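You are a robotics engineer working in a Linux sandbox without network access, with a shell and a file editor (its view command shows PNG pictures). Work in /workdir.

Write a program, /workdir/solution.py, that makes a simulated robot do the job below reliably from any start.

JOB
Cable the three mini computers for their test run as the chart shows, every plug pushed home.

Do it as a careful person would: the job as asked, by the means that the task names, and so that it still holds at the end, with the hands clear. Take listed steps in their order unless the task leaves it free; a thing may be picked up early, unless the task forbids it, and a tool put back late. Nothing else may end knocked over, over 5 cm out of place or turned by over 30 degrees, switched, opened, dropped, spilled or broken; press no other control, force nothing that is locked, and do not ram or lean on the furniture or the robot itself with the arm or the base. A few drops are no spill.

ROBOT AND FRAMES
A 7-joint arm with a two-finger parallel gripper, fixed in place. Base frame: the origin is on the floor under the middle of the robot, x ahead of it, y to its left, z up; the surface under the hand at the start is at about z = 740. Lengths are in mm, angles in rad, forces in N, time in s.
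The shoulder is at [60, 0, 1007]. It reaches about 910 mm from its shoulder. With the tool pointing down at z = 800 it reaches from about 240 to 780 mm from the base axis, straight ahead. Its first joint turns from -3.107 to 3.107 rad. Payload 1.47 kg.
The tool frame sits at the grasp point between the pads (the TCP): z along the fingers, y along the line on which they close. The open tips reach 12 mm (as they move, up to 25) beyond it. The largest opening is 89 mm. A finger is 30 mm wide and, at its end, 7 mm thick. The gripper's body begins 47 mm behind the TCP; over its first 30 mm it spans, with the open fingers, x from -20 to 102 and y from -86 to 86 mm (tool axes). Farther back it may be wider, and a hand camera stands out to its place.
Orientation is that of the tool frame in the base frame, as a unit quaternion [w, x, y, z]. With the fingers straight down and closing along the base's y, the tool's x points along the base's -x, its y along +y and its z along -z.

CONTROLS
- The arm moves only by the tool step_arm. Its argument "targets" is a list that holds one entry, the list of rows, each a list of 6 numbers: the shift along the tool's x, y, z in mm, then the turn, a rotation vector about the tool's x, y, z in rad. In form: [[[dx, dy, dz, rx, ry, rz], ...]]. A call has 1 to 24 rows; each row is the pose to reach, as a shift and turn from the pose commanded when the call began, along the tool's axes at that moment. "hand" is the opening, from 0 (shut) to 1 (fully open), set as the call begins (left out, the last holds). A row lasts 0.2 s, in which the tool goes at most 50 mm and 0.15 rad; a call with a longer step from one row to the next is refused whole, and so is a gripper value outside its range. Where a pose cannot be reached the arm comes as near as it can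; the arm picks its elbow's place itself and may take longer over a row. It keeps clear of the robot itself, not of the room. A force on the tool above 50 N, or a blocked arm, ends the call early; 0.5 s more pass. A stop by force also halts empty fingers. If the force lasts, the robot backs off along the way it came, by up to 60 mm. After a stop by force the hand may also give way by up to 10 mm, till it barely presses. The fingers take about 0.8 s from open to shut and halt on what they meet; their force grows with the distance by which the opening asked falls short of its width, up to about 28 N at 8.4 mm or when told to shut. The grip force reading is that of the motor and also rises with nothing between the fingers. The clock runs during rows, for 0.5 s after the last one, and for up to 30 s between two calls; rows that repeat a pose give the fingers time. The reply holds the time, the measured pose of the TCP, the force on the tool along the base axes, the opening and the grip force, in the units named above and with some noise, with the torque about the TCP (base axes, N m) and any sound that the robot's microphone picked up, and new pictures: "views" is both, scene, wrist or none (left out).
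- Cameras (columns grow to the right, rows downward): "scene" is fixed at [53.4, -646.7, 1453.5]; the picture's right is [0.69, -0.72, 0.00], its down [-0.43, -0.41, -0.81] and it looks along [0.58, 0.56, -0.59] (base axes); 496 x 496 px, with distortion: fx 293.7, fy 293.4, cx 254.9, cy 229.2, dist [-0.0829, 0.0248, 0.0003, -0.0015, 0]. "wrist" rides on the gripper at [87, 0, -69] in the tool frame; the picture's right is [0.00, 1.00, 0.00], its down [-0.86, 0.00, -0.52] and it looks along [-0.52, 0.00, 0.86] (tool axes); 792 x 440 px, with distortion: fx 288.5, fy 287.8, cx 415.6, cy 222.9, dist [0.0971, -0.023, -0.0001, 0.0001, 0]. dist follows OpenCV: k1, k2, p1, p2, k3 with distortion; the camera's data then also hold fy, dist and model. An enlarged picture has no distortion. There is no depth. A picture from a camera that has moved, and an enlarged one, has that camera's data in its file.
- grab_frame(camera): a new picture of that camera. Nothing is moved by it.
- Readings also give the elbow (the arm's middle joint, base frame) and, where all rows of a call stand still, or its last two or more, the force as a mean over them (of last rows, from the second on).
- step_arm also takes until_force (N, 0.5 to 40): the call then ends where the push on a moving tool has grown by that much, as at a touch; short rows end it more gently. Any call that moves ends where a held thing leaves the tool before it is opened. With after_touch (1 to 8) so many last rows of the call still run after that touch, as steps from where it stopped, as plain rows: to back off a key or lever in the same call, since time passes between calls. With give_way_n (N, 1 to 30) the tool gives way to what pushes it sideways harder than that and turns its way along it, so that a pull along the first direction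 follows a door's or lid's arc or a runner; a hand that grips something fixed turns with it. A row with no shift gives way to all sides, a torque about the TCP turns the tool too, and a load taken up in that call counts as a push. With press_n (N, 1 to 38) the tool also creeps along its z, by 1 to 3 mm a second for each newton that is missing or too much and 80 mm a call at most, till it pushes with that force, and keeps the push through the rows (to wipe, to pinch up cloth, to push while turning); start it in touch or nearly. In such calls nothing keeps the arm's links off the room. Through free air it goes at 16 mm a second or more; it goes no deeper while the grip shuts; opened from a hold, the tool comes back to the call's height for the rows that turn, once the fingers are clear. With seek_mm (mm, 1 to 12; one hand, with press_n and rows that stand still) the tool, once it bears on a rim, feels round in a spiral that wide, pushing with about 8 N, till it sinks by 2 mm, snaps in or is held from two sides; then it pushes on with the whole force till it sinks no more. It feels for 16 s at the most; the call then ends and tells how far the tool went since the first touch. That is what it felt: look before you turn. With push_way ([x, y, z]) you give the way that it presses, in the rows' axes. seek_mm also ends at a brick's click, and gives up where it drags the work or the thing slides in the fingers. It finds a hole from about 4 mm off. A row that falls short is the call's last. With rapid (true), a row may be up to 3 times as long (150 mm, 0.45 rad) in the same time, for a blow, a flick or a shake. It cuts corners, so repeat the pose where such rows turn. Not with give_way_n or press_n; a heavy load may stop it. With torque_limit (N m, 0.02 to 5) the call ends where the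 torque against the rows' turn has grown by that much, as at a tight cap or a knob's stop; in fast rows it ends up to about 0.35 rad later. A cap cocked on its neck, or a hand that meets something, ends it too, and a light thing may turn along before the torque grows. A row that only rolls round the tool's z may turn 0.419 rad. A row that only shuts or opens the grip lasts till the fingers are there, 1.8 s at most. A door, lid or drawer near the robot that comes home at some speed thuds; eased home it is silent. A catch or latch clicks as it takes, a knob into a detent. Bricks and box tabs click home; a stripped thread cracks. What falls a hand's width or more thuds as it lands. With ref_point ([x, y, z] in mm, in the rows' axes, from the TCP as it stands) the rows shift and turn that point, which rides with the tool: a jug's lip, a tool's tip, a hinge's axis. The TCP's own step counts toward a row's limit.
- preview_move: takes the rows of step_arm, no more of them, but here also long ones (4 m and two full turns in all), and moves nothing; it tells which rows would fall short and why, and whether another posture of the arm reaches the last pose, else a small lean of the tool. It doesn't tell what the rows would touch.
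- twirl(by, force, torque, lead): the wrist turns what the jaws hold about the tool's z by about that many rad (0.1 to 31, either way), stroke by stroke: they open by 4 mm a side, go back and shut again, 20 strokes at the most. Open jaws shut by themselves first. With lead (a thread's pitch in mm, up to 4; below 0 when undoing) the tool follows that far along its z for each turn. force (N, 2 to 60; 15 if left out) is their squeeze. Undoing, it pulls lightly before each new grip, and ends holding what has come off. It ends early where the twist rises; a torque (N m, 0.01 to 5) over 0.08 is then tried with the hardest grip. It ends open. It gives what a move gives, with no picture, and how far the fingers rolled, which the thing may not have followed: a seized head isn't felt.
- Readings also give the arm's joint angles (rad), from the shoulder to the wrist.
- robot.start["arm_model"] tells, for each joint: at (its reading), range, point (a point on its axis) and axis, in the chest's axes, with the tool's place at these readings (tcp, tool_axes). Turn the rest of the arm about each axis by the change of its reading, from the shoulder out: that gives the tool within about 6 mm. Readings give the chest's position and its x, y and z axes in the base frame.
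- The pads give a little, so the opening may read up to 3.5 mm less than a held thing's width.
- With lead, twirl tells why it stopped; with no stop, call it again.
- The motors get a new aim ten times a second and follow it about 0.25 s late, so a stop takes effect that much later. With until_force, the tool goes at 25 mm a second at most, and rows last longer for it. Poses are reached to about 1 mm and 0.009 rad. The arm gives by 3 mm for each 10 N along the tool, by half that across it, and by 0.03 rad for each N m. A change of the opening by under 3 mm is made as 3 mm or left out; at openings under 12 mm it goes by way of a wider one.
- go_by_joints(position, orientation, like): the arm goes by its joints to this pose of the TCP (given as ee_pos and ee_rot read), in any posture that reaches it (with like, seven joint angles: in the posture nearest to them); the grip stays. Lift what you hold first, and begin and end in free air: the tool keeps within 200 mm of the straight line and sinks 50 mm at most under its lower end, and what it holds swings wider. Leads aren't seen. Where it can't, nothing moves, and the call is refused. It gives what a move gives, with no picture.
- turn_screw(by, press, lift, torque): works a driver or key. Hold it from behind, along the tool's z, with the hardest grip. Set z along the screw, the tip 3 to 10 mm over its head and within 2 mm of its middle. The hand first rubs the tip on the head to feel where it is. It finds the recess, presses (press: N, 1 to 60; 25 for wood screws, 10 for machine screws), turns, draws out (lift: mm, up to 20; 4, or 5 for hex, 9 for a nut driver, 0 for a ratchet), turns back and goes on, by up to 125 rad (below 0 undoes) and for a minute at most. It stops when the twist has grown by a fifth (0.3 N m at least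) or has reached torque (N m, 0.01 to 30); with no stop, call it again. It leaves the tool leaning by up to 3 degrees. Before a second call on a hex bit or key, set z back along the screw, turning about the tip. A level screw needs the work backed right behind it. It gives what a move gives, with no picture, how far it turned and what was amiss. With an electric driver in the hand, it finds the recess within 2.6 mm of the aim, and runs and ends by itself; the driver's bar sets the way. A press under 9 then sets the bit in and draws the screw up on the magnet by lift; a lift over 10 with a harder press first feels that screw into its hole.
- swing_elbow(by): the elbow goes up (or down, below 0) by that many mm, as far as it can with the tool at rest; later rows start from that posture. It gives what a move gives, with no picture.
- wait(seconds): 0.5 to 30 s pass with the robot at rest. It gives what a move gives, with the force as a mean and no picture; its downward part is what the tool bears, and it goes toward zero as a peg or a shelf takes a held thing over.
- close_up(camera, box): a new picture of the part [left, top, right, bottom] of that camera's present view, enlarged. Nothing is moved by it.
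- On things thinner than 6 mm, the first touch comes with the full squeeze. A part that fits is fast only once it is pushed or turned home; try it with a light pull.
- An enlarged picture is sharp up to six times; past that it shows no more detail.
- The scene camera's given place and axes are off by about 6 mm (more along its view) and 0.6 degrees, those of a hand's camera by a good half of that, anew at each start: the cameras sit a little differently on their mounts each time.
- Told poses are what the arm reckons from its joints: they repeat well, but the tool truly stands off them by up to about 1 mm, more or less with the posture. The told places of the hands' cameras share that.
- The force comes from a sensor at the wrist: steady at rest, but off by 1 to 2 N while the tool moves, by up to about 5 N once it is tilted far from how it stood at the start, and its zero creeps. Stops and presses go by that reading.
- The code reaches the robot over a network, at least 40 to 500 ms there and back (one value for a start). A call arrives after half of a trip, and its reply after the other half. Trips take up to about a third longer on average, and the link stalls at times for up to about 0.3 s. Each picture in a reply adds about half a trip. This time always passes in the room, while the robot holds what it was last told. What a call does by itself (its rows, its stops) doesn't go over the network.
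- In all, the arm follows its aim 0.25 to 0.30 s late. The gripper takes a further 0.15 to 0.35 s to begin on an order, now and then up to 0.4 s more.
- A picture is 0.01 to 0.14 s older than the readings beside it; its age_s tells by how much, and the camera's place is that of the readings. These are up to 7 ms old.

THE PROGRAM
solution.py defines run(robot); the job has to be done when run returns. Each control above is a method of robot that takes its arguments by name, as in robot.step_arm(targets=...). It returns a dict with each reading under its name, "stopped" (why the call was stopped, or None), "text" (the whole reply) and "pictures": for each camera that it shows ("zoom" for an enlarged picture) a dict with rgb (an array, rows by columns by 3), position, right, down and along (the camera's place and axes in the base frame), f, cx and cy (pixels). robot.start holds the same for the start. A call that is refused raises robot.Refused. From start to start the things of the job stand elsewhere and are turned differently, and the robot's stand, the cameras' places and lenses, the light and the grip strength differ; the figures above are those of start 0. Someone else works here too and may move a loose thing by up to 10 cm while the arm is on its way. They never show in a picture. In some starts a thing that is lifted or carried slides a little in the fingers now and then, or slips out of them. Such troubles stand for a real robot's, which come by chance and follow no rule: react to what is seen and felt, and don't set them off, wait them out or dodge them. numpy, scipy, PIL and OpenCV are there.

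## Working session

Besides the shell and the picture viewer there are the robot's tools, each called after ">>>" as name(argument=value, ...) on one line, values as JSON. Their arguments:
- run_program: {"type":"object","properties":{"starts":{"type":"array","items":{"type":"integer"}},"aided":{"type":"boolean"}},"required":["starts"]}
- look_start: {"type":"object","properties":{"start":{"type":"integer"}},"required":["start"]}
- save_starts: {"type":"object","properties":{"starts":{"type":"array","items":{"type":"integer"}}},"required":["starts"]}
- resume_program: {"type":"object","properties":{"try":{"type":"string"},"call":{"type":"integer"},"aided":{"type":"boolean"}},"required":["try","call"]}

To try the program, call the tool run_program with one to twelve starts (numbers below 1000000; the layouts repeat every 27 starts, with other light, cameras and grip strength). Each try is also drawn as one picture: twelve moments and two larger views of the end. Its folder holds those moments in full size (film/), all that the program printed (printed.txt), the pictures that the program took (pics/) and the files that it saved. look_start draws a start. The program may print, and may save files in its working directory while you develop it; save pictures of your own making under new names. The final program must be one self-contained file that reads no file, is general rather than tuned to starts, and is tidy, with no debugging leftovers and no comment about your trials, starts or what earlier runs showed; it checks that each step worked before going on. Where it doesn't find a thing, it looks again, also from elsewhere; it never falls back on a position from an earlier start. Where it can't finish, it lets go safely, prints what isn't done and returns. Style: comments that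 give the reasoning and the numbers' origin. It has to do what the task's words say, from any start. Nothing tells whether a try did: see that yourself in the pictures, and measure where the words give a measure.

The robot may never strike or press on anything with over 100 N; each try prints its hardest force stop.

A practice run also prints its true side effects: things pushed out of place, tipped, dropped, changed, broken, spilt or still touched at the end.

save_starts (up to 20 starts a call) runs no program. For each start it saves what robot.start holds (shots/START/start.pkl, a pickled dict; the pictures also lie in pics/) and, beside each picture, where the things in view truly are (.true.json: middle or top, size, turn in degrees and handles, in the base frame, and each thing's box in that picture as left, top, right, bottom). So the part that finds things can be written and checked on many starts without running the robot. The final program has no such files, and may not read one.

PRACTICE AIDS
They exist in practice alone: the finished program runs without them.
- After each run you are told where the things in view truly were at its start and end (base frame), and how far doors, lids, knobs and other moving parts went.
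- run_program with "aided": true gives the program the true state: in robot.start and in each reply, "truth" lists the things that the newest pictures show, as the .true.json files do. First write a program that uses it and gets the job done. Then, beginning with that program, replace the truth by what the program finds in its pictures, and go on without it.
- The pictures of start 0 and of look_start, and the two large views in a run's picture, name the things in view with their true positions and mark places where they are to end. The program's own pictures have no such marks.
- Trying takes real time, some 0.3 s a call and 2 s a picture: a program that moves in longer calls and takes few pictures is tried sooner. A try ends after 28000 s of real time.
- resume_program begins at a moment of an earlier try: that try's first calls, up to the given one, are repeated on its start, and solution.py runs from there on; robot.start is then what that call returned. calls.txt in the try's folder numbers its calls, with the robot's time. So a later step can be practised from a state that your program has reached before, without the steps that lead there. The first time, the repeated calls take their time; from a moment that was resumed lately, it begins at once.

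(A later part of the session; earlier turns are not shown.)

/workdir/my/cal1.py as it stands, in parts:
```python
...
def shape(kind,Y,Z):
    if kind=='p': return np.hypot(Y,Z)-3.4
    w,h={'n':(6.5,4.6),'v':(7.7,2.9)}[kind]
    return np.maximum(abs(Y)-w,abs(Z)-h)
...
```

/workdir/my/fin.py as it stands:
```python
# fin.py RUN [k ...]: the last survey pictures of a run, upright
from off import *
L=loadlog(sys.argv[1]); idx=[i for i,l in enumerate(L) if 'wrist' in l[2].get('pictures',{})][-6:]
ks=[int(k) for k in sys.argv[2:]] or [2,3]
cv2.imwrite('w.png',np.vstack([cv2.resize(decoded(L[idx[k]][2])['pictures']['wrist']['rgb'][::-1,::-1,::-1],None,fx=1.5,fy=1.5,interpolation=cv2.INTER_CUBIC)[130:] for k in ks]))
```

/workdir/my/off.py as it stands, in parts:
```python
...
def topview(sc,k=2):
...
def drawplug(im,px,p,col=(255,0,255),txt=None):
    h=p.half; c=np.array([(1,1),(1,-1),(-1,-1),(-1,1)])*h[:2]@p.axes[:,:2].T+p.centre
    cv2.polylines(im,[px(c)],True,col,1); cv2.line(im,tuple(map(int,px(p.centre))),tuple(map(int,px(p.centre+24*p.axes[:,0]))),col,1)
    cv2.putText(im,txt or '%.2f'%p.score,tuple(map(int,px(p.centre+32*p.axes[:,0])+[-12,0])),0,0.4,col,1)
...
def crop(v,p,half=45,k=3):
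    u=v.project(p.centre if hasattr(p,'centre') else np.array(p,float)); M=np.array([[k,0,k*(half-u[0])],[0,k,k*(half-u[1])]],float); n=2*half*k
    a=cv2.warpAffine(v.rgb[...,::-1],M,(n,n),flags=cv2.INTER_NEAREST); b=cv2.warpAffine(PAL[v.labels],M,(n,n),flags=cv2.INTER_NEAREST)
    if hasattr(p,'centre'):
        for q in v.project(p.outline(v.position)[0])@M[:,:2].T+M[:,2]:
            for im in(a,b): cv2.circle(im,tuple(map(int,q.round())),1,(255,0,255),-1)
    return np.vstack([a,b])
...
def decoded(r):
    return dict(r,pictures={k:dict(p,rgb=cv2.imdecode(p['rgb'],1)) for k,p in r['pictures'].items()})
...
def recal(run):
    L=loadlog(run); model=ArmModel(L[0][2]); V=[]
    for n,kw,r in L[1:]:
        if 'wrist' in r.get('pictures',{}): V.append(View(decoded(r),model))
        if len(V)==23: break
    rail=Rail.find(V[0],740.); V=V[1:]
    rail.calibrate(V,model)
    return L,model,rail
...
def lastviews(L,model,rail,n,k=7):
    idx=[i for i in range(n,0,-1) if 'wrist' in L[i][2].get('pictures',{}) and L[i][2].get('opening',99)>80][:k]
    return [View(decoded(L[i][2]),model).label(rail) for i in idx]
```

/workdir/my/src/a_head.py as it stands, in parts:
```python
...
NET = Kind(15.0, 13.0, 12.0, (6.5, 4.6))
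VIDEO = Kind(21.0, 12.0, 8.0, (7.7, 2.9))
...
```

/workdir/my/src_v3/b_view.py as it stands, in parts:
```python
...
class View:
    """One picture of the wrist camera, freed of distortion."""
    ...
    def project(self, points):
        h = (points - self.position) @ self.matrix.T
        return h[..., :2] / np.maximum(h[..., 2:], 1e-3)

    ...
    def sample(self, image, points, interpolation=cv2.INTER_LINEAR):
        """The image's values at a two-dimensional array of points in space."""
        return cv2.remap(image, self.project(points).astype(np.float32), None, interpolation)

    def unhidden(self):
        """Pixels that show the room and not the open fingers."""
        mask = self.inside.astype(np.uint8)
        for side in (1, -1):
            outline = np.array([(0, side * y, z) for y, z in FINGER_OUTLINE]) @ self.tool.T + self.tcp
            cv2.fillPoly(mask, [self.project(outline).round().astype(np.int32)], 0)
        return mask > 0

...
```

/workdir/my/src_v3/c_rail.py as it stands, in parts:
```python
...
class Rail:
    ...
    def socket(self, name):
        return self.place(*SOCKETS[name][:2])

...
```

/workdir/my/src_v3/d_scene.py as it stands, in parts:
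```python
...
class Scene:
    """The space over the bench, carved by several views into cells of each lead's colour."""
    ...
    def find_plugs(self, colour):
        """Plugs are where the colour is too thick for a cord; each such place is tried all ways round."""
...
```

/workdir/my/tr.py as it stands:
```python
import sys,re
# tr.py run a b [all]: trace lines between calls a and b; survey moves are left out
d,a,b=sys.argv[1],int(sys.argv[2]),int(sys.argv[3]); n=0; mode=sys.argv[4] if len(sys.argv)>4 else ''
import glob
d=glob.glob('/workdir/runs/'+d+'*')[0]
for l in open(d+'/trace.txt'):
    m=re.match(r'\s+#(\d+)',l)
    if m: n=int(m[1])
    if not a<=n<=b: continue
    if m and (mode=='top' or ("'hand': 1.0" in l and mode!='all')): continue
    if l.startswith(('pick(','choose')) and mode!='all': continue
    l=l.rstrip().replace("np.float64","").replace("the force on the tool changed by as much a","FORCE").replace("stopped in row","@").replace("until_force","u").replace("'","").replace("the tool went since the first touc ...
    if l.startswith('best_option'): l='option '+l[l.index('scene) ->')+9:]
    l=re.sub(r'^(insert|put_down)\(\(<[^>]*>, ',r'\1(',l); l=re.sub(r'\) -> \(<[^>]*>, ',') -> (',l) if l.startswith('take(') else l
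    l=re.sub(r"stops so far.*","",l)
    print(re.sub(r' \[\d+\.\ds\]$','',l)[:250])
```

```bash
cd /workdir/my; python3 tr.py 014_start50 385 600 top | grep -v "^free_spot\|^ \[\|^is_c" | cut -c1-250; python3 fin.py 014_start50 0 2
```

```text
take(<black [ 555.9 -182.7  742.3] y24 p0 r0 s0.00 >, <grasp c0.5 b0 (5, 5) t0.08  e[0. 0.]>) -> ([-0.4 -0.  24.4], 0.08, False)
pull_out(Lead(<black [ 528.9 -193.4  746.1] y27 p0 r0 s0.83 > <black [ 666.2 -234.5  787.1] y0 p0 r0 s0.90 HUB C> n79), <black [ 528.9 -193.4  746.1] y27 p0 r0 s0.83 >, scene) -> True
take_stock(6 views, (6), -193.37) -> (scene, (Lead(<black [ 541.3 -140.3  746.1] y66 p0 r-0 s0.78 > <black [ 666.2 -234.5  787.1] y0 p0 r0 s0.90 HUB C> n78)))
option  (4.89, <black [ 541.3 -140.3  746.1] y66 p0 r-0 s0.78 >, BLUE 12V, 0, <grasp c2.7 b18 (5, 5) t0.32 FLIP e[0. 0.]>)
take(<black [ 541.4 -140.1  746.1] y67 p0 r0 s0.82 >, <grasp c2.7 b18 (5, 5) t0.32 FLIP e[0. 0.]>) -> ([16.9 -0.  29.4], 0.32, True)
enter([ 632.7 -103.5  810.8], [[ 0.9  0.   0.3]
push_home([1. 0. 0.], [-0.4 -0.9 -0.1]) -> False
insert([16.9 -0.  29.4], 0.32, True), BLUE 12V) -> True
push_home([1. 0. 0.], [-0.5 -0.6  0.6]) -> True
press_again(BLUE 12V) -> None
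take_stock(6 views, (2), 406.32) -> (scene, (Lead(<yellow [577.5 415.  746.1] y52 p0 r-0 s0.70 > <yellow [596.7 397.8 746.1] y37 p-0 r0 s0.75 > n86)))
option  (12.22, <yellow [596.7 397.8 746.1] y37 p-0 r0 s0.75 >, GREEN VIDEO, -1, <grasp c8.5 b21 (2, 6) t0.24 shallow e[35. 35.]>)
take(<yellow [498.4 287.4 752.1] y64 p0 r0 s0.00 >, <grasp c0.6 b0 (5, 5) t0.08  e[0. 0.]>) -> ([ 0.2  0.  18.7], 0.08, False)
pull_out(Lead(<yellow [577.5 415.  746.1] y52 p0 r-0 s0.70 > <yellow [491.4 405.6 746.1] y37 p-0 r0 s0.75 > n86), <yellow [491.4 405.6 746.1] y37 p-0 r0 s0.75 >, scene) -> True
take_stock(6 views, (2), 410.26) -> (scene, ())
take_stock(6 views, (2), 410.26) -> (scene, ())
take_stock(12 views, (2), 410.26) -> (scene, ())
take_stock(12 views, (2, 3, 4, 5, 6)) -> (scene, ())
survey_all() -> scene
take_stock(6 views, (2), 410.26) -> (scene, ())
take_stock(6 views, (2), 410.26) -> (scene, ())
take_stock(12 views, (2), 410.26) -> (scene, ())
take_stock(12 views, (2, 3, 4, 5, 6)) -> (scene, ())
survey_all() -> scene
inspect() -> None
doubtful {GREEN 12V}
take_stock(12 views, (2, 3, 4, 5, 6)) -> (scene, ())
survey_all() -> scene
push_home([1. 0. 0.], [-1.7 -2.   0.4]) -> False
press_again(GREEN 12V) -> None
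take_stock(6 views, (2), 410.26) -> (scene, ())
```

View /workdir/runs/014_start50/film.png

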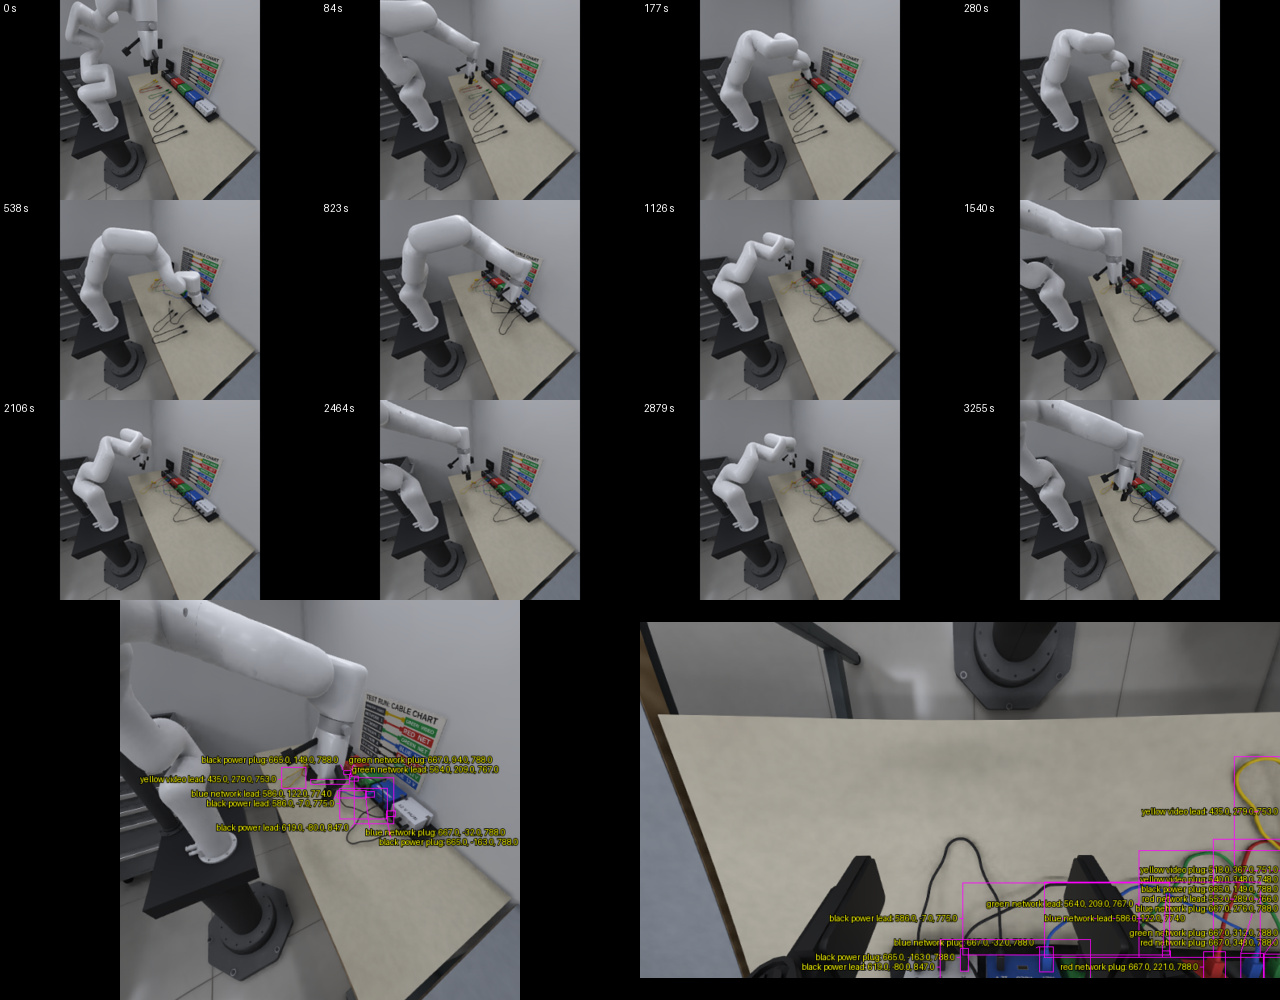

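```bash
cd /workdir/my && ls /workdir/runs/014_start50/top_4[5-9]* /workdir/runs/014_start50/top_50*; cat > t10.py <<'P'
from off import *
run=sys.argv[1]; n=int(sys.argv[2]); col=int(sys.argv[3]); c=np.array(eval(sys.argv[4]),float)
L,model,rail=recal(run)
V=lastviews(L,model,rail,n,6)
face,green=rail.state[:2]
sc=Scene(V,rail,(face-440,c[1]-280),(face+40,c[1]+280))
P=sc.find_plugs(col)
for p in P: print(p.centre,np.degrees([p.yaw,p.pitch,p.roll]),p.score)
im,px=topview(sc,2)
for p in P: drawplug(im,px,p)
cr=np.hstack([crop(v,c,55,2) for v in V])
W=max(im.shape[1],cr.shape[1]); pad=lambda a:np.pad(a,((0,0),(0,W-a.shape[1]),(0,0)))
cv2.imwrite('w.png',np.vstack([pad(im[:560]),pad(cr)]))
P
python3 t10.py 014_start50 478 2 "(529,357,750)"
```

```text
/workdir/runs/014_start50/top_457.png
/workdir/runs/014_start50/top_479.png
/workdir/runs/014_start50/top_485.png
/workdir/runs/014_start50/top_491.png
/workdir/runs/014_start50/top_506.png
[541.28 349.86 746.06] [26.18 -0.    0.  ] 0.5922330097087378
```

View /workdir/my/w.png

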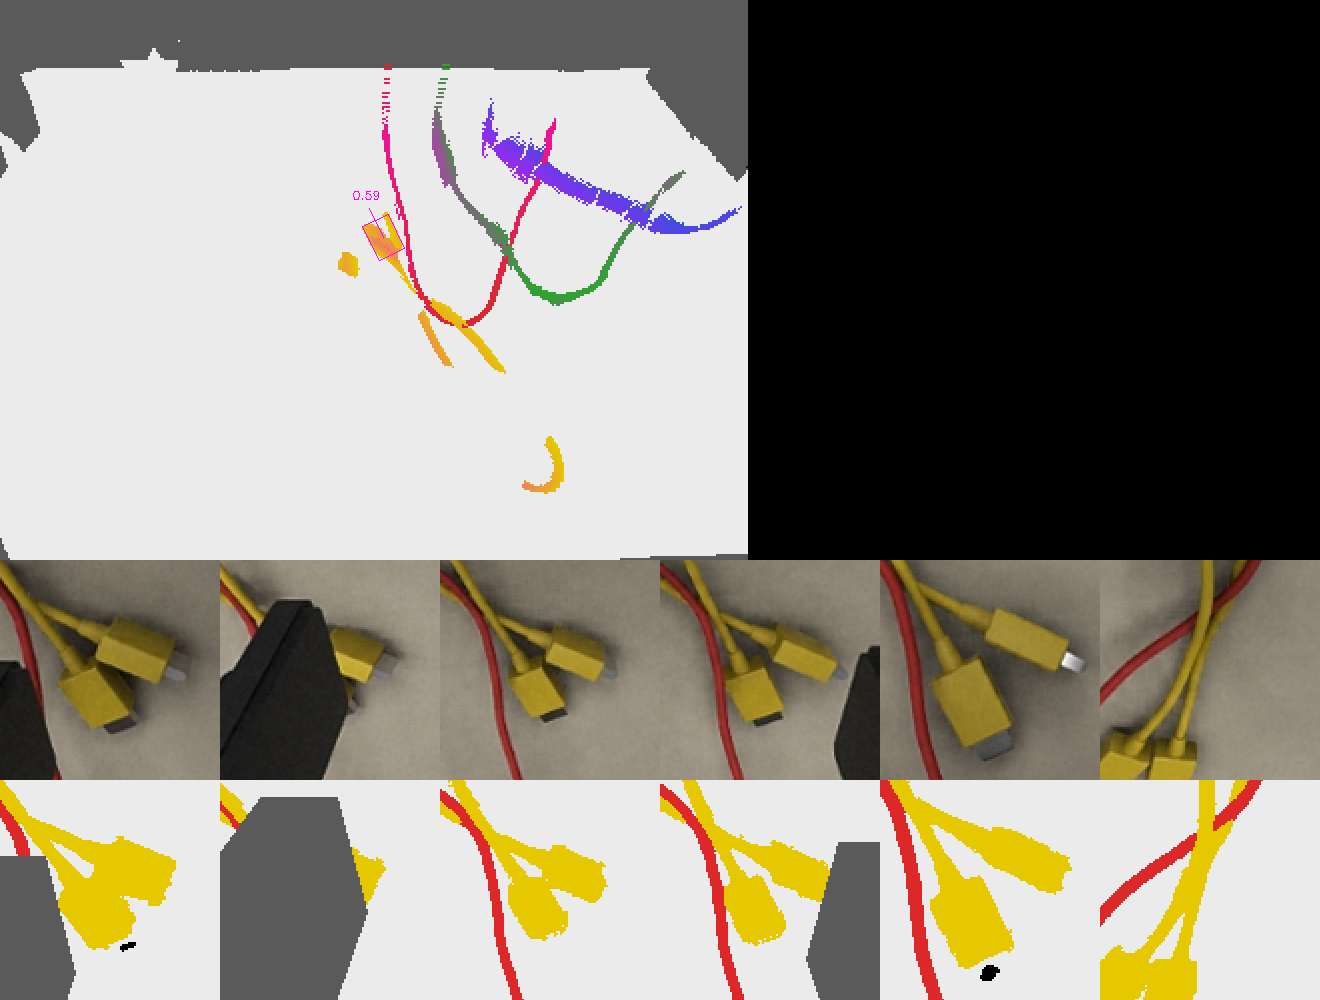

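```bash
cd /workdir/my && cat > t11.py <<'P'
from off import *
L,model,rail=recal('014_start50')
out=[]
def best(n0,n1,c,k=1):
    V=[View(decoded(L[i][2]),model) for i in range(n0,n1) if 'wrist' in L[i][2].get('pictures',{})]
    V=[v for v in V if v.sample(v.unhidden().astype(np.uint8),np.array(c,float)[None,None],0)]
    return sorted(V,key=lambda v:np.linalg.norm(v.position-c))[:k]
def cr(v,c,half=32,k=4):
    u=v.project(np.array(c,float)); M=np.array([[k,0,k*(half-u[0])],[0,k,k*(half-u[1])]],float); n=2*half*k
    return np.clip(cv2.warpAffine(v.rgb[...,::-1],M,(n,n),flags=cv2.INTER_CUBIC)[::-1,::-1]*1.3,0,255).astype(np.uint8)
rows=[]
rows.append([cr(v,(548,352,746)) for v in best(472,560,(548,352,746),3)]+[cr(v,(580,370,746)) for v in best(1,70,(580,370,746),2)])
rows.append([cr(v,(620,170,746)) for v in best(1,70,(620,170,746),2)]+[cr(v,rail.socket(n),22,6)[:256,:256] for n in ('GREEN NET','GREEN VIDEO','RED VIDEO') for v in best(1,40,rail.socket(n),1)])
cv2.imwrite('w.png',np.vstack([np.hstack(r) for r in rows]))
P
python3 t11.py
```

```text
(no output)
```

View /workdir/my/w.png

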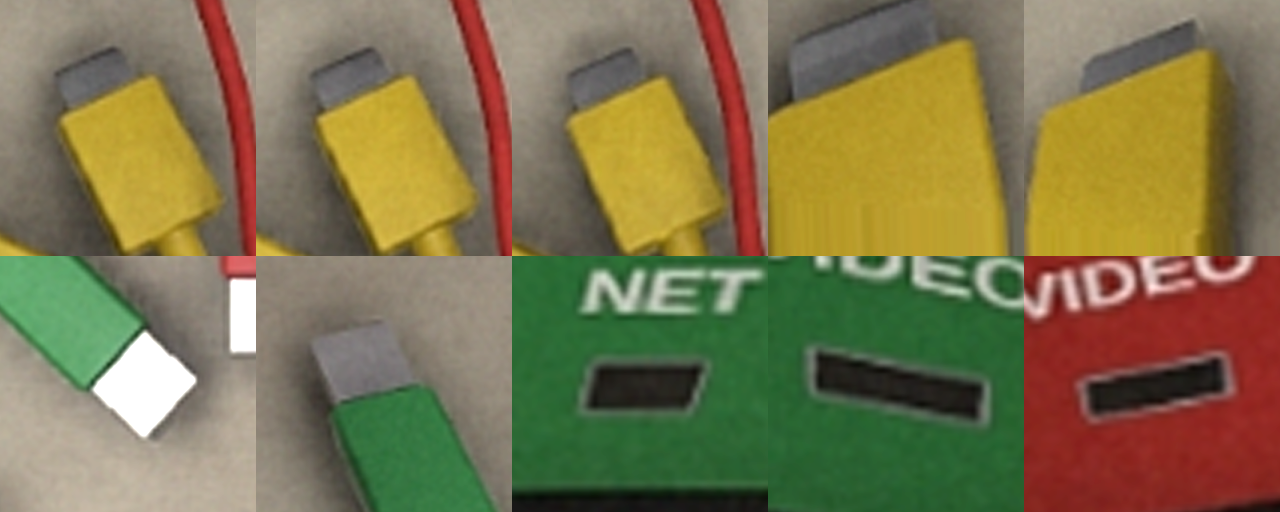

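```bash
cd /workdir/my && python3 tr.py 014_start46 204 214 | cut -c1-170;  python3 tr.py 014_start46 214 500 top | grep -v "^free_spot\|^ \[\|^is_c\|^enter\|^push_h" | sed 's/take_stock(//; s/(scene, //; s/<black //g; s/<blue //g' | cut -c1-200
```

```text
#204 463s {u: 4} [482.9, 154.1, 770.4] F [0.8, -0.2, 2.1] op 25.3 j 0.557 -1.552
#205 465s {hand: 0.0} [483.7, 153.7, 770.5] F [1.7, -0.3, 2.3] op 14.7 j 0.562 -1.532
#206 466s {u: 5.0} [482.3, 154.8, 775.0] F [-0.2, 0.5, -0.2] op 14.7 j 0.572 -1.501
#207 468s {u: 5.0} [446.2, 119.7, 774.1] F [0.1, 0.7, -0.2] op 14.7 j 0.527 -1.616
take(<red [489.4 166.7 746.3] y60 p-0 r-0 s0.86 >, <grasp c2.7 b6 (5, 5) t0.32 FLIP e[-35. -35.]>) -> ([ 5.9 -0.  27.3], 0.32, True)
#208 472s {u: 5.0} [446.2, 119.6, 852.0] F [0.3, 0.3, -0.8] op 14.7 j 0.483 -1.194
#209 477s {u: 5.0} [530.2, 71.9, 850.8] F [-0.1, 0.6, -0.4] op 14.7 j 0.342 0.26
#210 479s {u: 5.0} [529.5, 71.7, 811.9] F [-0.2, 0.6, -0.3] op 0.0 j 0.333 0.251  @ 1: the held thing left the tool; the commande
#211 481s {u: 5.0} [529.2, 72.1, 850.6] F [0.1, 0.7, -0.4] op 0.0 j 0.339 0.262
insert([ 5.9 -0.  27.3], 0.32, True), RED NET) -> False
free_spot(Lead(<red [489.4 166.7 746.3] y60 p-0 r-0 s0.86 > <red [565.3 199.4 786.8] y0 p0 r0 s0.90 NETWORK 1> n78), <red [489.4 166.7 746.3] y60 p-0 r-0 s0.86 >, scene, 
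#212 483s {hand: (0.28)} [529.3, 72.2, 850.6] F [0.1, 0.5, -0.5] op 24.8 j 0.339 0.262
put_down([ 5.9 -0.  27.3], 0.32, True), [449.5 106.7 746.3], 1.05) -> None
#214 486s {} [528.9, 71.7, 899.4] F [0.1, 0.7, -0.6] op 88.8 j 0.337 0.264
6 views, (3), 72.33) -> ())
6 views, (3), 72.33) -> ())
12 views, (3), 72.33) -> ())
12 views, (2, 3, 4, 5, 6)) -> (Lead(<yellow [513.  265.8 745.8] y36 p0 r-0 s0.93 > <yellow [537.8 233.1 745.8] y32 p0 r-0 s0.93 > n87), Lead([ 446.9 -275.   745.8] y11 p0 r-0 s0.94 > [ 454.8 -316.4  7
survey_all() -> scene
6 views, (3), 72.33) -> ())
6 views, (3), 72.33) -> ())
12 views, (3), 72.33) -> ())
12 views, (2, 3, 4, 5, 6)) -> (Lead(<yellow [512.7 265.7 745.8] y36 p0 r-0 s0.94 > <yellow [537.4 233.  745.8] y33 p0 r-0 s0.86 > n87), Lead([ 447.  -275.3  745.8] y11 p0 r0 s0.95 > [ 455.1 -316.4  74
survey_all() -> scene
inspect() -> None
doubtful set()
6 views, (3), 72.33) -> ())
6 views, (3), 72.33) -> ())
12 views, (3), 72.33) -> ())
12 views, (2, 3, 4, 5, 6)) -> (Lead(<yellow [512.8 265.9 745.8] y36 p-0 r0 s0.89 > <yellow [537.5 233.1 745.8] y33 p0 r0 s0.91 > n86), Lead([ 446.7 -275.1  745.8] y11 p0 r0 s0.95 > [ 454.8 -316.4  745
survey_all() -> scene
take(<red [527.   67.3 792.8] y-10 p-0 r0 s0.00 >, <grasp c0.2 b0 (5, 5) t0.08  e[0. 0.]>) -> ([-0.3  0.  18.3], 0.08, False)
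pull_out(Lead(<red [565.3 199.4 786.8] y0 p0 r0 s0.90 NETWORK 1> <red [467.3  74.7 804. ] y-15 p-0 r0 s0.00 > n78), <red [467.3  74.7 804. ] y-15 p-0 r0 s0.00 >, scene) -> True
recover(NETWORK 1-RED NET, scene) -> None
12 views, (2, 3, 4, 5, 6)) -> (Lead(<yellow [512.7 265.5 745.8] y37 p0 r-0 s0.93 > <yellow [537.6 232.7 745.8] y33 p0 r-0 s0.89 > n87), Lead(<red [565.3 199.4 786.8] y0 p0 r0 s0.90 NETWORK 1> <red [49
survey_all() -> scene
6 views, (3), 65.60) -> (Lead(<red [565.3 199.4 786.8] y0 p0 r0 s0.90 NETWORK 1> <red [494.2  65.7 770.6] y-15 p7 r11 s0.94 > n79)))
option  (0.86, <red [494.2  65.7 770.6] y-15 p7 r11 s0.94 >, RED NET, -1, <grasp c0.5 b6 (5, 5) t0.08  e[0. 0.]>)
take(<red [494.2  65.7 770.6] y-15 p7 r11 s0.95 >, <grasp c0.5 b6 (5, 5) t0.08  e[0. 0.]>) -> ([-6.5 -0.  20.4], 0.08, False)
insert([-6.5 -0.  20.4], 0.08, False), RED NET) -> False
put_down([-6.5 -0.  20.4], 0.08, False), [394.2 -14.3 770.6], -0.26) -> None
6 views, (3), -14.89) -> (Lead(<red [565.3 199.4 786.8] y0 p0 r0 s0.90 NETWORK 1> <red [439.1 -39.4 751.1] y-36 p-11 r13 s0.86 > n78)))
option  (6.70, <red [439.1 -39.4 751.1] y-36 p-11 r13 s0.86 >, RED NET, 0, <grasp c4.3 b21 (2, 6) t0.32 FLIP e[-24.   0.]>)
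take(<red [404.2 -11.4 757. ] y-60 p-0 r0 s0.00 >, <grasp c0.2 b0 (5, 5) t0.08  e[0. 0.]>) -> ([-0.1 -0.  19.2], 0.08, False)
pull_out(Lead(<red [565.3 199.4 786.8] y0 p0 r0 s0.90 NETWORK 1> <red [379.2 -48.4 751.1] y-36 p-11 r13 s0.86 > n78), <red [379.2 -48.4 751.1] y-36 p-11 r13 s0.86 >, scene) -> True
6 views, (2), 249.10) -> (Lead(<yellow [512.6 266.3 745.8] y37 p0 r-0 s0.83 > <yellow [537.3 233.9 745.8] y35 p-0 r0 s0.81 > n87)))
option  (1.70, <yellow [512.6 266.3 745.8] y37 p0 r-0 s0.83 >, MONITOR VIDEO, -1, <grasp c1.4 b6 (5, 5) t0.08  e[17. 17.]>)
take(<yellow [512.6 266.3 745.8] y37 p-0 r-0 s0.86 >, <grasp c1.4 b6 (5, 5) t0.08  e[17. 17.]>) -> ([-6.2  0.  21.2], 0.08, False)
insert([-6.2  0.  21.2], 0.08, False), MONITOR VIDEO) -> True
6 views, (2), 233.92) -> (Lead(<yellow [565.1 276.5 786.8] y0 p0 r0 s0.90 MONITOR VIDEO> <yellow [559.4 244.3 745.8] y9 p0 r0 s0.76 > n86)))
option  (30.93, <yellow [559.4 244.3 745.8] y9 p0 r0 s0.76 >, GREEN VIDEO, 0, <grasp c27.7 b6 (5, 5) t0.32 FLIP e[-50.   0.]>)
take(<yellow [498.5 233.1 742. ] y19 p0 r0 s0.00 >, <grasp c0.3 b0 (5, 5) t0.08  e[0. 0.]>) -> ([ 0.2  0.  24.2], 0.08, False)
pull_out(Lead(<yellow [565.1 276.5 786.8] y0 p0 r0 s0.90 MONITOR VIDEO> <yellow [490.7 287.4 745.8] y9 p0 r0 s0.76 > n86), <yellow [490.7 287.4 745.8] y9 p0 r0 s0.76 >, scene) -> True
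6 views, (2), 287.42) -> (Lead(<yellow [565.1 276.5 786.8] y0 p0 r0 s0.90 MONITOR VIDEO> <yellow [556.  245.2 745.8] y-15 p0 r-0 s0.84 > n87)))
option  (25.55, <yellow [556.  245.2 745.8] y-15 p0 r-0 s0.84 >, GREEN VIDEO, -1, <grasp c23.9 b6 (2, 6) t0.24  e[-50.   0.]>)
take(<yellow [497.9 258.3 742. ] y-11 p-0 r0 s0.00 >, <grasp c1.1 b0 (5, 5) t0.08  e[-8. -8.]>) -> ([ 0.3  0.  24.7], 0.08, False)
pull_out(Lead(<yellow [565.1 276.5 786.8] y0 p0 r0 s0.90 MONITOR VIDEO> <yellow [476.8 237.8 745.8] y-15 p0 r-0 s0.84 > n87), <yellow [476.8 237.8 745.8] y-15 p0 r-0 s0.84 >, scene) -> True
6 views, (2), 237.76) -> (Lead(<yellow [565.1 276.5 786.8] y0 p0 r0 s0.90 MONITOR VIDEO> <yellow [494.2 183.7 745.8] y-48 p-0 r-0 s0.86 > n87)))
option  (5.07, <yellow [494.2 183.7 745.8] y-48 p-0 r-0 s0.86 >, GREEN VIDEO, 0, <grasp c2.1 b6 (5, 5) t0.32 FLIP e[ 0. 36.]>)
take(<yellow [494.2 183.8 745.8] y-48 p0 r-0 s0.86 >, <grasp c2.1 b6 (5, 5) t0.32 FLIP e[ 0. 36.]>) -> ([ 6.2  0.  27.2], 0.32, True)
```

```bash
cd /workdir/my && python3 tr.py 014_start48 268 296 | grep -v "^ \[\|^enter\|^take_stock\|^option"| cut -c1-150; for r in "360 367" "380 385" "396 400" "459 464" "700 712" "745 750"; do echo; python3 tr.py 014_start48 $r | grep -v "^ \[\|^enter\|^take_stock\|^option\|^free"| cut -c1-150; done
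```

```text
#268 572s {u: 5.0} [580.2, -56.8, 852.8] F [0.0, 0.6, -0.4] op 15.6 j -0.051 0.478
#269 577s {u: 5.0} [572.9, 75.2, 848.1] F [0.1, 0.0, -0.2] op 15.2 j 0.044 0.318
#270 580s {u: 5.0} [573.3, 76.2, 810.1] F [0.3, 0.4, 0.0] op 15.2 j 0.072 0.375
#271 580s {u: 5.0} [573.3, 76.2, 810.4] F [0.2, 0.3, 0.1] op 15.2 j 0.072 0.375
#272 581s {u: 5.0} [572.0, 75.5, 810.5] F [0.2, 0.1, 0.0] op 15.2 j 0.072 0.374
#273 582s {u: 5.0} [573.3, 76.0, 810.5] F [0.1, 0.2, -0.4] op 15.2 j 0.065 0.361
#274 585s {u: 3.5} [585.9, 75.7, 810.6] F [-0.7, 0.3, 0.0] op 15.2 j 0.059 0.349  @ 11: the force on the tool changed by as much
#275 586s {} [586.2, 75.8, 811.0] F [-9.6, 0.3, 1.6] op 15.2 j 0.051 0.337
#276 587s {} [586.5, 75.7, 811.5] F [-13.5, -0.1, -0.6] op 15.2 j 0.045 0.326
#277 589s {} [586.1, 74.8, 810.7] F [-3.7, 5.2, 0.1] op 15.2 j 0.037 0.312
#278 590s {} [586.0, 75.3, 810.6] F [-1.1, 2.8, -1.6] op 15.2 j 0.051 0.335
#279 592s {} [585.7, 75.7, 810.7] F [0.6, -0.2, -0.7] op 15.2 j 0.061 0.353
is_caught([ 0.1  0.2 -0.4]) -> True
#280 593s {} [586.0, 75.6, 811.1] F [-6.3, -0.3, 0.3] op 15.2 j 0.054 0.34
#281 594s {} [586.3, 75.5, 811.6] F [-14.6, -0.6, 0.5] op 15.2 j 0.047 0.326
#282 596s {} [586.7, 75.2, 812.0] F [-21.5, 0.6, -0.1] op 15.2 j 0.037 0.307
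#283 597s {} [597.7, 76.3, 818.3] F [-10.1, 2.4, -2.0] op 14.8 j 0.037 0.305
#284 598s {} [598.0, 76.4, 818.5] F [-17.8, 0.7, 0.1] op 14.8 j 0.037 0.305
#285 600s {} [598.6, 76.4, 818.4] F [-24.9, 0.5, -0.7] op 14.8 j 0.033 0.297
#286 601s {} [600.7, 76.3, 818.5] F [-28.9, 0.3, -2.5] op 15.2 j 0.03 0.291
#287 602s {} [602.5, 76.2, 818.6] F [-31.5, 0.5, -2.3] op 15.2 j 0.028 0.286
#288 604s {} [603.7, 76.2, 818.6] F [-34.2, 1.1, 0.4] op 15.2 j 0.026 0.283
#289 605s {} [604.1, 76.2, 818.6] F [-34.2, 0.6, 0.5] op 15.2 j 0.028 0.281
#290 606s {} [604.3, 76.2, 818.5] F [-33.3, 0.7, -0.6] op 15.2 j 0.028 0.279
#291 608s {} [604.7, 76.2, 818.3] F [-0.9, -0.5, -1.7] op 15.2 j 0.026 0.272  @ 3: the arm was blocked; the commanded pose is 
push_home([1. 0. 0.], [ 0.1  0.2 -0.4]) -> False
#292 609s {} [604.6, 75.7, 818.2] F [-1.9, 7.1, 1.5] op 14.8 j 0.016 0.251   
#293 610s {} [604.5, 76.0, 818.2] F [1.6, 1.8, 0.9] op 14.8 j 0.024 0.269   
is_caught([ 0.1  0.2 -0.4]) -> True
insert([13.   0.  28.2], 0.32, True), NETWORK 3) -> True
#294 612s {hand: 0.26} [604.3, 75.7, 817.8] F [0.2, 0.3, 0.2] op 22.8 j 0.028 0.272   
#295 613s {u: 5.0} [597.8, 75.7, 843.3] F [-0.5, 0.4, 0.0] op 22.8 j 0.019 0.255   

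#361 743s {hand: (0.35)} [500.8, 156.1, 848.0] F [-0.3, 0.1, 0.1] op 30.8 j 0.279 -0.572   
#362 746s {u: 5.0} [517.0, 168.9, 783.1] F [-0.2, 0.8, 0.0] op 30.8 j 0.26 -0.654   
#363 748s {u: 5.0} [553.0, 168.8, 782.6] F [-0.5, 0.8, 0.0] op 30.8 j 0.264 -0.634   
#364 750s {u: 4} [554.8, 170.4, 776.7] F [-0.9, 0.9, 0.8] op 30.8 j 0.264 -0.634  @ 6: FORCE 
#365 751s {hand: 0.4} [554.5, 170.6, 776.7] F [-1.2, 1.2, 0.6] op 35.6 j 0.264 -0.634   
#366 755s {u: 5.0} [548.7, 169.4, 843.6] F [-0.4, 0.4, 0.7] op 35.6 j 0.304 -0.541   
take(<yellow [568.8 179.9 746. ] y36 p-0 r0 s0.93 >, <grasp c2.1 b6 (5, 5) t0.32 FLIP e[-36.   0.]>) -> None

#380 786s {u: 5.0} [556.2, 153.2, 783.1] F [-3.4, 1.9, -0.2] op 30.4 j -0.339 -2.761  @ 1: FORCE 
#381 788s {hand: 0.4} [556.1, 153.6, 783.4] F [-3.4, 2.6, -0.2] op 34.8 j -0.34 -2.763   
#382 789s {u: 5.0} [553.9, 151.6, 800.2] F [-3.7, -0.7, -1.7] op 35.2 j -0.435 -2.808  @ 1: FORCE 
#383 791s {hand: 0.53} [554.2, 153.3, 799.4] F [-3.2, 2.3, -2.2] op 46.8 j -0.419 -2.796   
#384 793s {u: 10.0} [546.7, 152.4, 846.4] F [-0.3, 0.4, 0.1] op 47.2 j -0.778 -2.889   
take(<yellow [580.6 158.8 746. ] y27 p-0 r-0 s0.89 >, <grasp c2.3 b6 (5, 5) t0.40  e[-25.  25.]>) -> None

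#396 820s {u: 4} [561.8, 118.0, 774.8] F [-1.7, 3.6, 2.3] op 14.4 j -0.07 -2.737   
#397 821s {hand: 0.0} [561.2, 116.7, 773.1] F [-0.5, 0.9, 0.4] op 0.0 j -0.072 -2.738   
#398 822s {hand: (0.16)} [561.3, 119.1, 774.0] F [-0.7, 3.4, 1.1] op 14.4 j -0.07 -2.738   
#399 826s {u: 5.0} [556.1, 117.9, 843.9] F [-0.6, 0.8, -0.2] op 14.8 j -0.119 -2.805   
take(<yellow [563.2 117.3 755.2] y1 p0 r0 s0.00 >, <grasp c1.7 b0 (5, 5) t0.08  e[-25.  25.]>) -> None
pull_out(Lead(<yellow [616.3 224.7 787. ] y0 p0 r0 s0.90 MONITOR VIDEO> <yellow [611.3 118.1 749.2] y2 p-8 r-2 s0.75 > n87), <yellow [611.3 118.1 749.

#459 970s {hand: (0.35)} [481.9, 131.8, 856.8] F [-0.2, 0.6, 0.3] op 31.2 j 0.065 0.3   
#460 974s {u: 5.0} [503.9, 134.9, 793.0] F [0.0, 0.6, 0.2] op 31.2 j 0.14 0.668   
#461 976s {u: 4} [508.4, 135.2, 778.3] F [-0.3, 0.2, 0.3] op 31.2 j 0.19 0.731   
#462 978s {hand: 0.0} [509.0, 135.4, 780.3] F [-0.9, 0.7, 4.7] op 13.2 j 0.188 0.728   
take(<yellow [528.7 137.  751.3] y7 p2 r-8 s0.67 >, <grasp c4.1 b10 (5, 5) t0.32 shallowFLIP e[0. 0.]>) -> ([ 8.   0.  34.5], 0.32, True)
#463 979s {u: 5.0} [508.7, 136.0, 785.0] F [-0.2, 0.9, 0.9] op 0.0 j 0.166 0.702  @ 1: FORCE 
insert([ 8.   0.  34.5], 0.32, True), GREEN VIDEO) -> False
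#464 980s {hand: (0.35)} [508.1, 135.0, 784.9] F [-0.4, 0.3, 0.1] op 30.8 j 0.162 0.698   

#702 1491s {hand: (0.35)} [473.7, 157.3, 853.3] F [-0.4, 0.9, 0.0] op 31.2 j 0.171 -1.911   
#703 1495s {u: 5.0} [503.4, 151.7, 788.0] F [-0.1, 0.8, 0.0] op 31.2 j 0.169 -1.55   
#704 1497s {u: 4} [509.8, 150.1, 773.0] F [-0.1, 0.4, 0.0] op 31.2 j 0.183 -1.468   
#705 1498s {hand: 0.0} [510.0, 149.8, 772.8] F [-0.3, 0.9, -0.4] op 12.0 j 0.19 -1.452   
take(<yellow [533.6 145.8 752.8] y-11 p2 r-4 s0.57 >, <grasp c2.0 b14 (5, 5) t0.40  e[0. 0.]>) -> ([-12.7   0.   28.6], 0.40, False)
#706 1502s {u: 5.0} [510.0, 149.2, 845.2] F [0.4, 1.0, -0.5] op 12.0 j 0.113 -1.899   
insert([-12.7   0.   28.6], 0.40, False), GREEN VIDEO) -> False
#707 1505s {u: 5.0} [510.3, 210.8, 844.8] F [0.0, 0.2, -0.5] op 12.0 j 0.188 -1.85   
#708 1508s {u: 4} [510.3, 210.8, 783.0] F [-0.2, 0.6, 0.5] op 12.0 j 0.255 -1.58   
#709 1510s {u: 4} [510.9, 210.0, 776.1] F [0.2, -0.1, 2.2] op 12.0 j 0.264 -1.546  @ 8: FORCE 
#710 1512s {hand: (0.35)} [510.3, 210.8, 775.4] F [-0.1, 0.7, -0.4] op 30.8 j 0.267 -1.541   
#711 1515s {u: 5.0} [503.8, 210.2, 844.4] F [0.1, 0.7, 0.4] op 30.8 j 0.19 -1.836   
put_down([-12.7   0.   28.6], 0.40, False), [533.6 205.7 752.7], -0.18) -> None

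#745 1602s {u: 4} [564.5, 215.1, 768.2] F [-1.5, 1.1, 1.2] op 30.4 j 0.188 0.604   
#746 1604s {hand: 0.0} [564.9, 214.6, 768.3] F [-1.3, -0.2, 0.5] op 21.6 j 0.187 0.604   
#747 1604s {u: 5.0} [564.4, 214.5, 773.3] F [-1.1, 0.0, -0.9] op 21.6 j 0.176 0.593   
#748 1607s {u: 5.0} [529.6, 249.6, 773.4] F [-0.1, 1.1, 0.1] op 21.6 j 0.312 0.738   
take(<yellow [578.4 219.1 746. ] y14 p0 r-0 s0.80 >, <grasp c2.5 b6 (5, 5) t0.32 FLIP e[-35.  35.]>) -> ([ 5.9 -0.  26.2], 0.32, True)
#749 1611s {u: 5.0} [529.3, 250.5, 852.6] F [-0.4, 0.4, 0.0] op 0.0 j 0.201 0.545  @ 2: the held thing left the tool; the commande heard: thud 
insert([ 5.9 -0.  26.2], 0.32, True), GREEN VIDEO) -> False
#750 1612s {hand: (0.35)} [529.4, 250.4, 852.5] F [-0.5, 0.6, 0.1] op 30.8 j 0.201 0.545   
```

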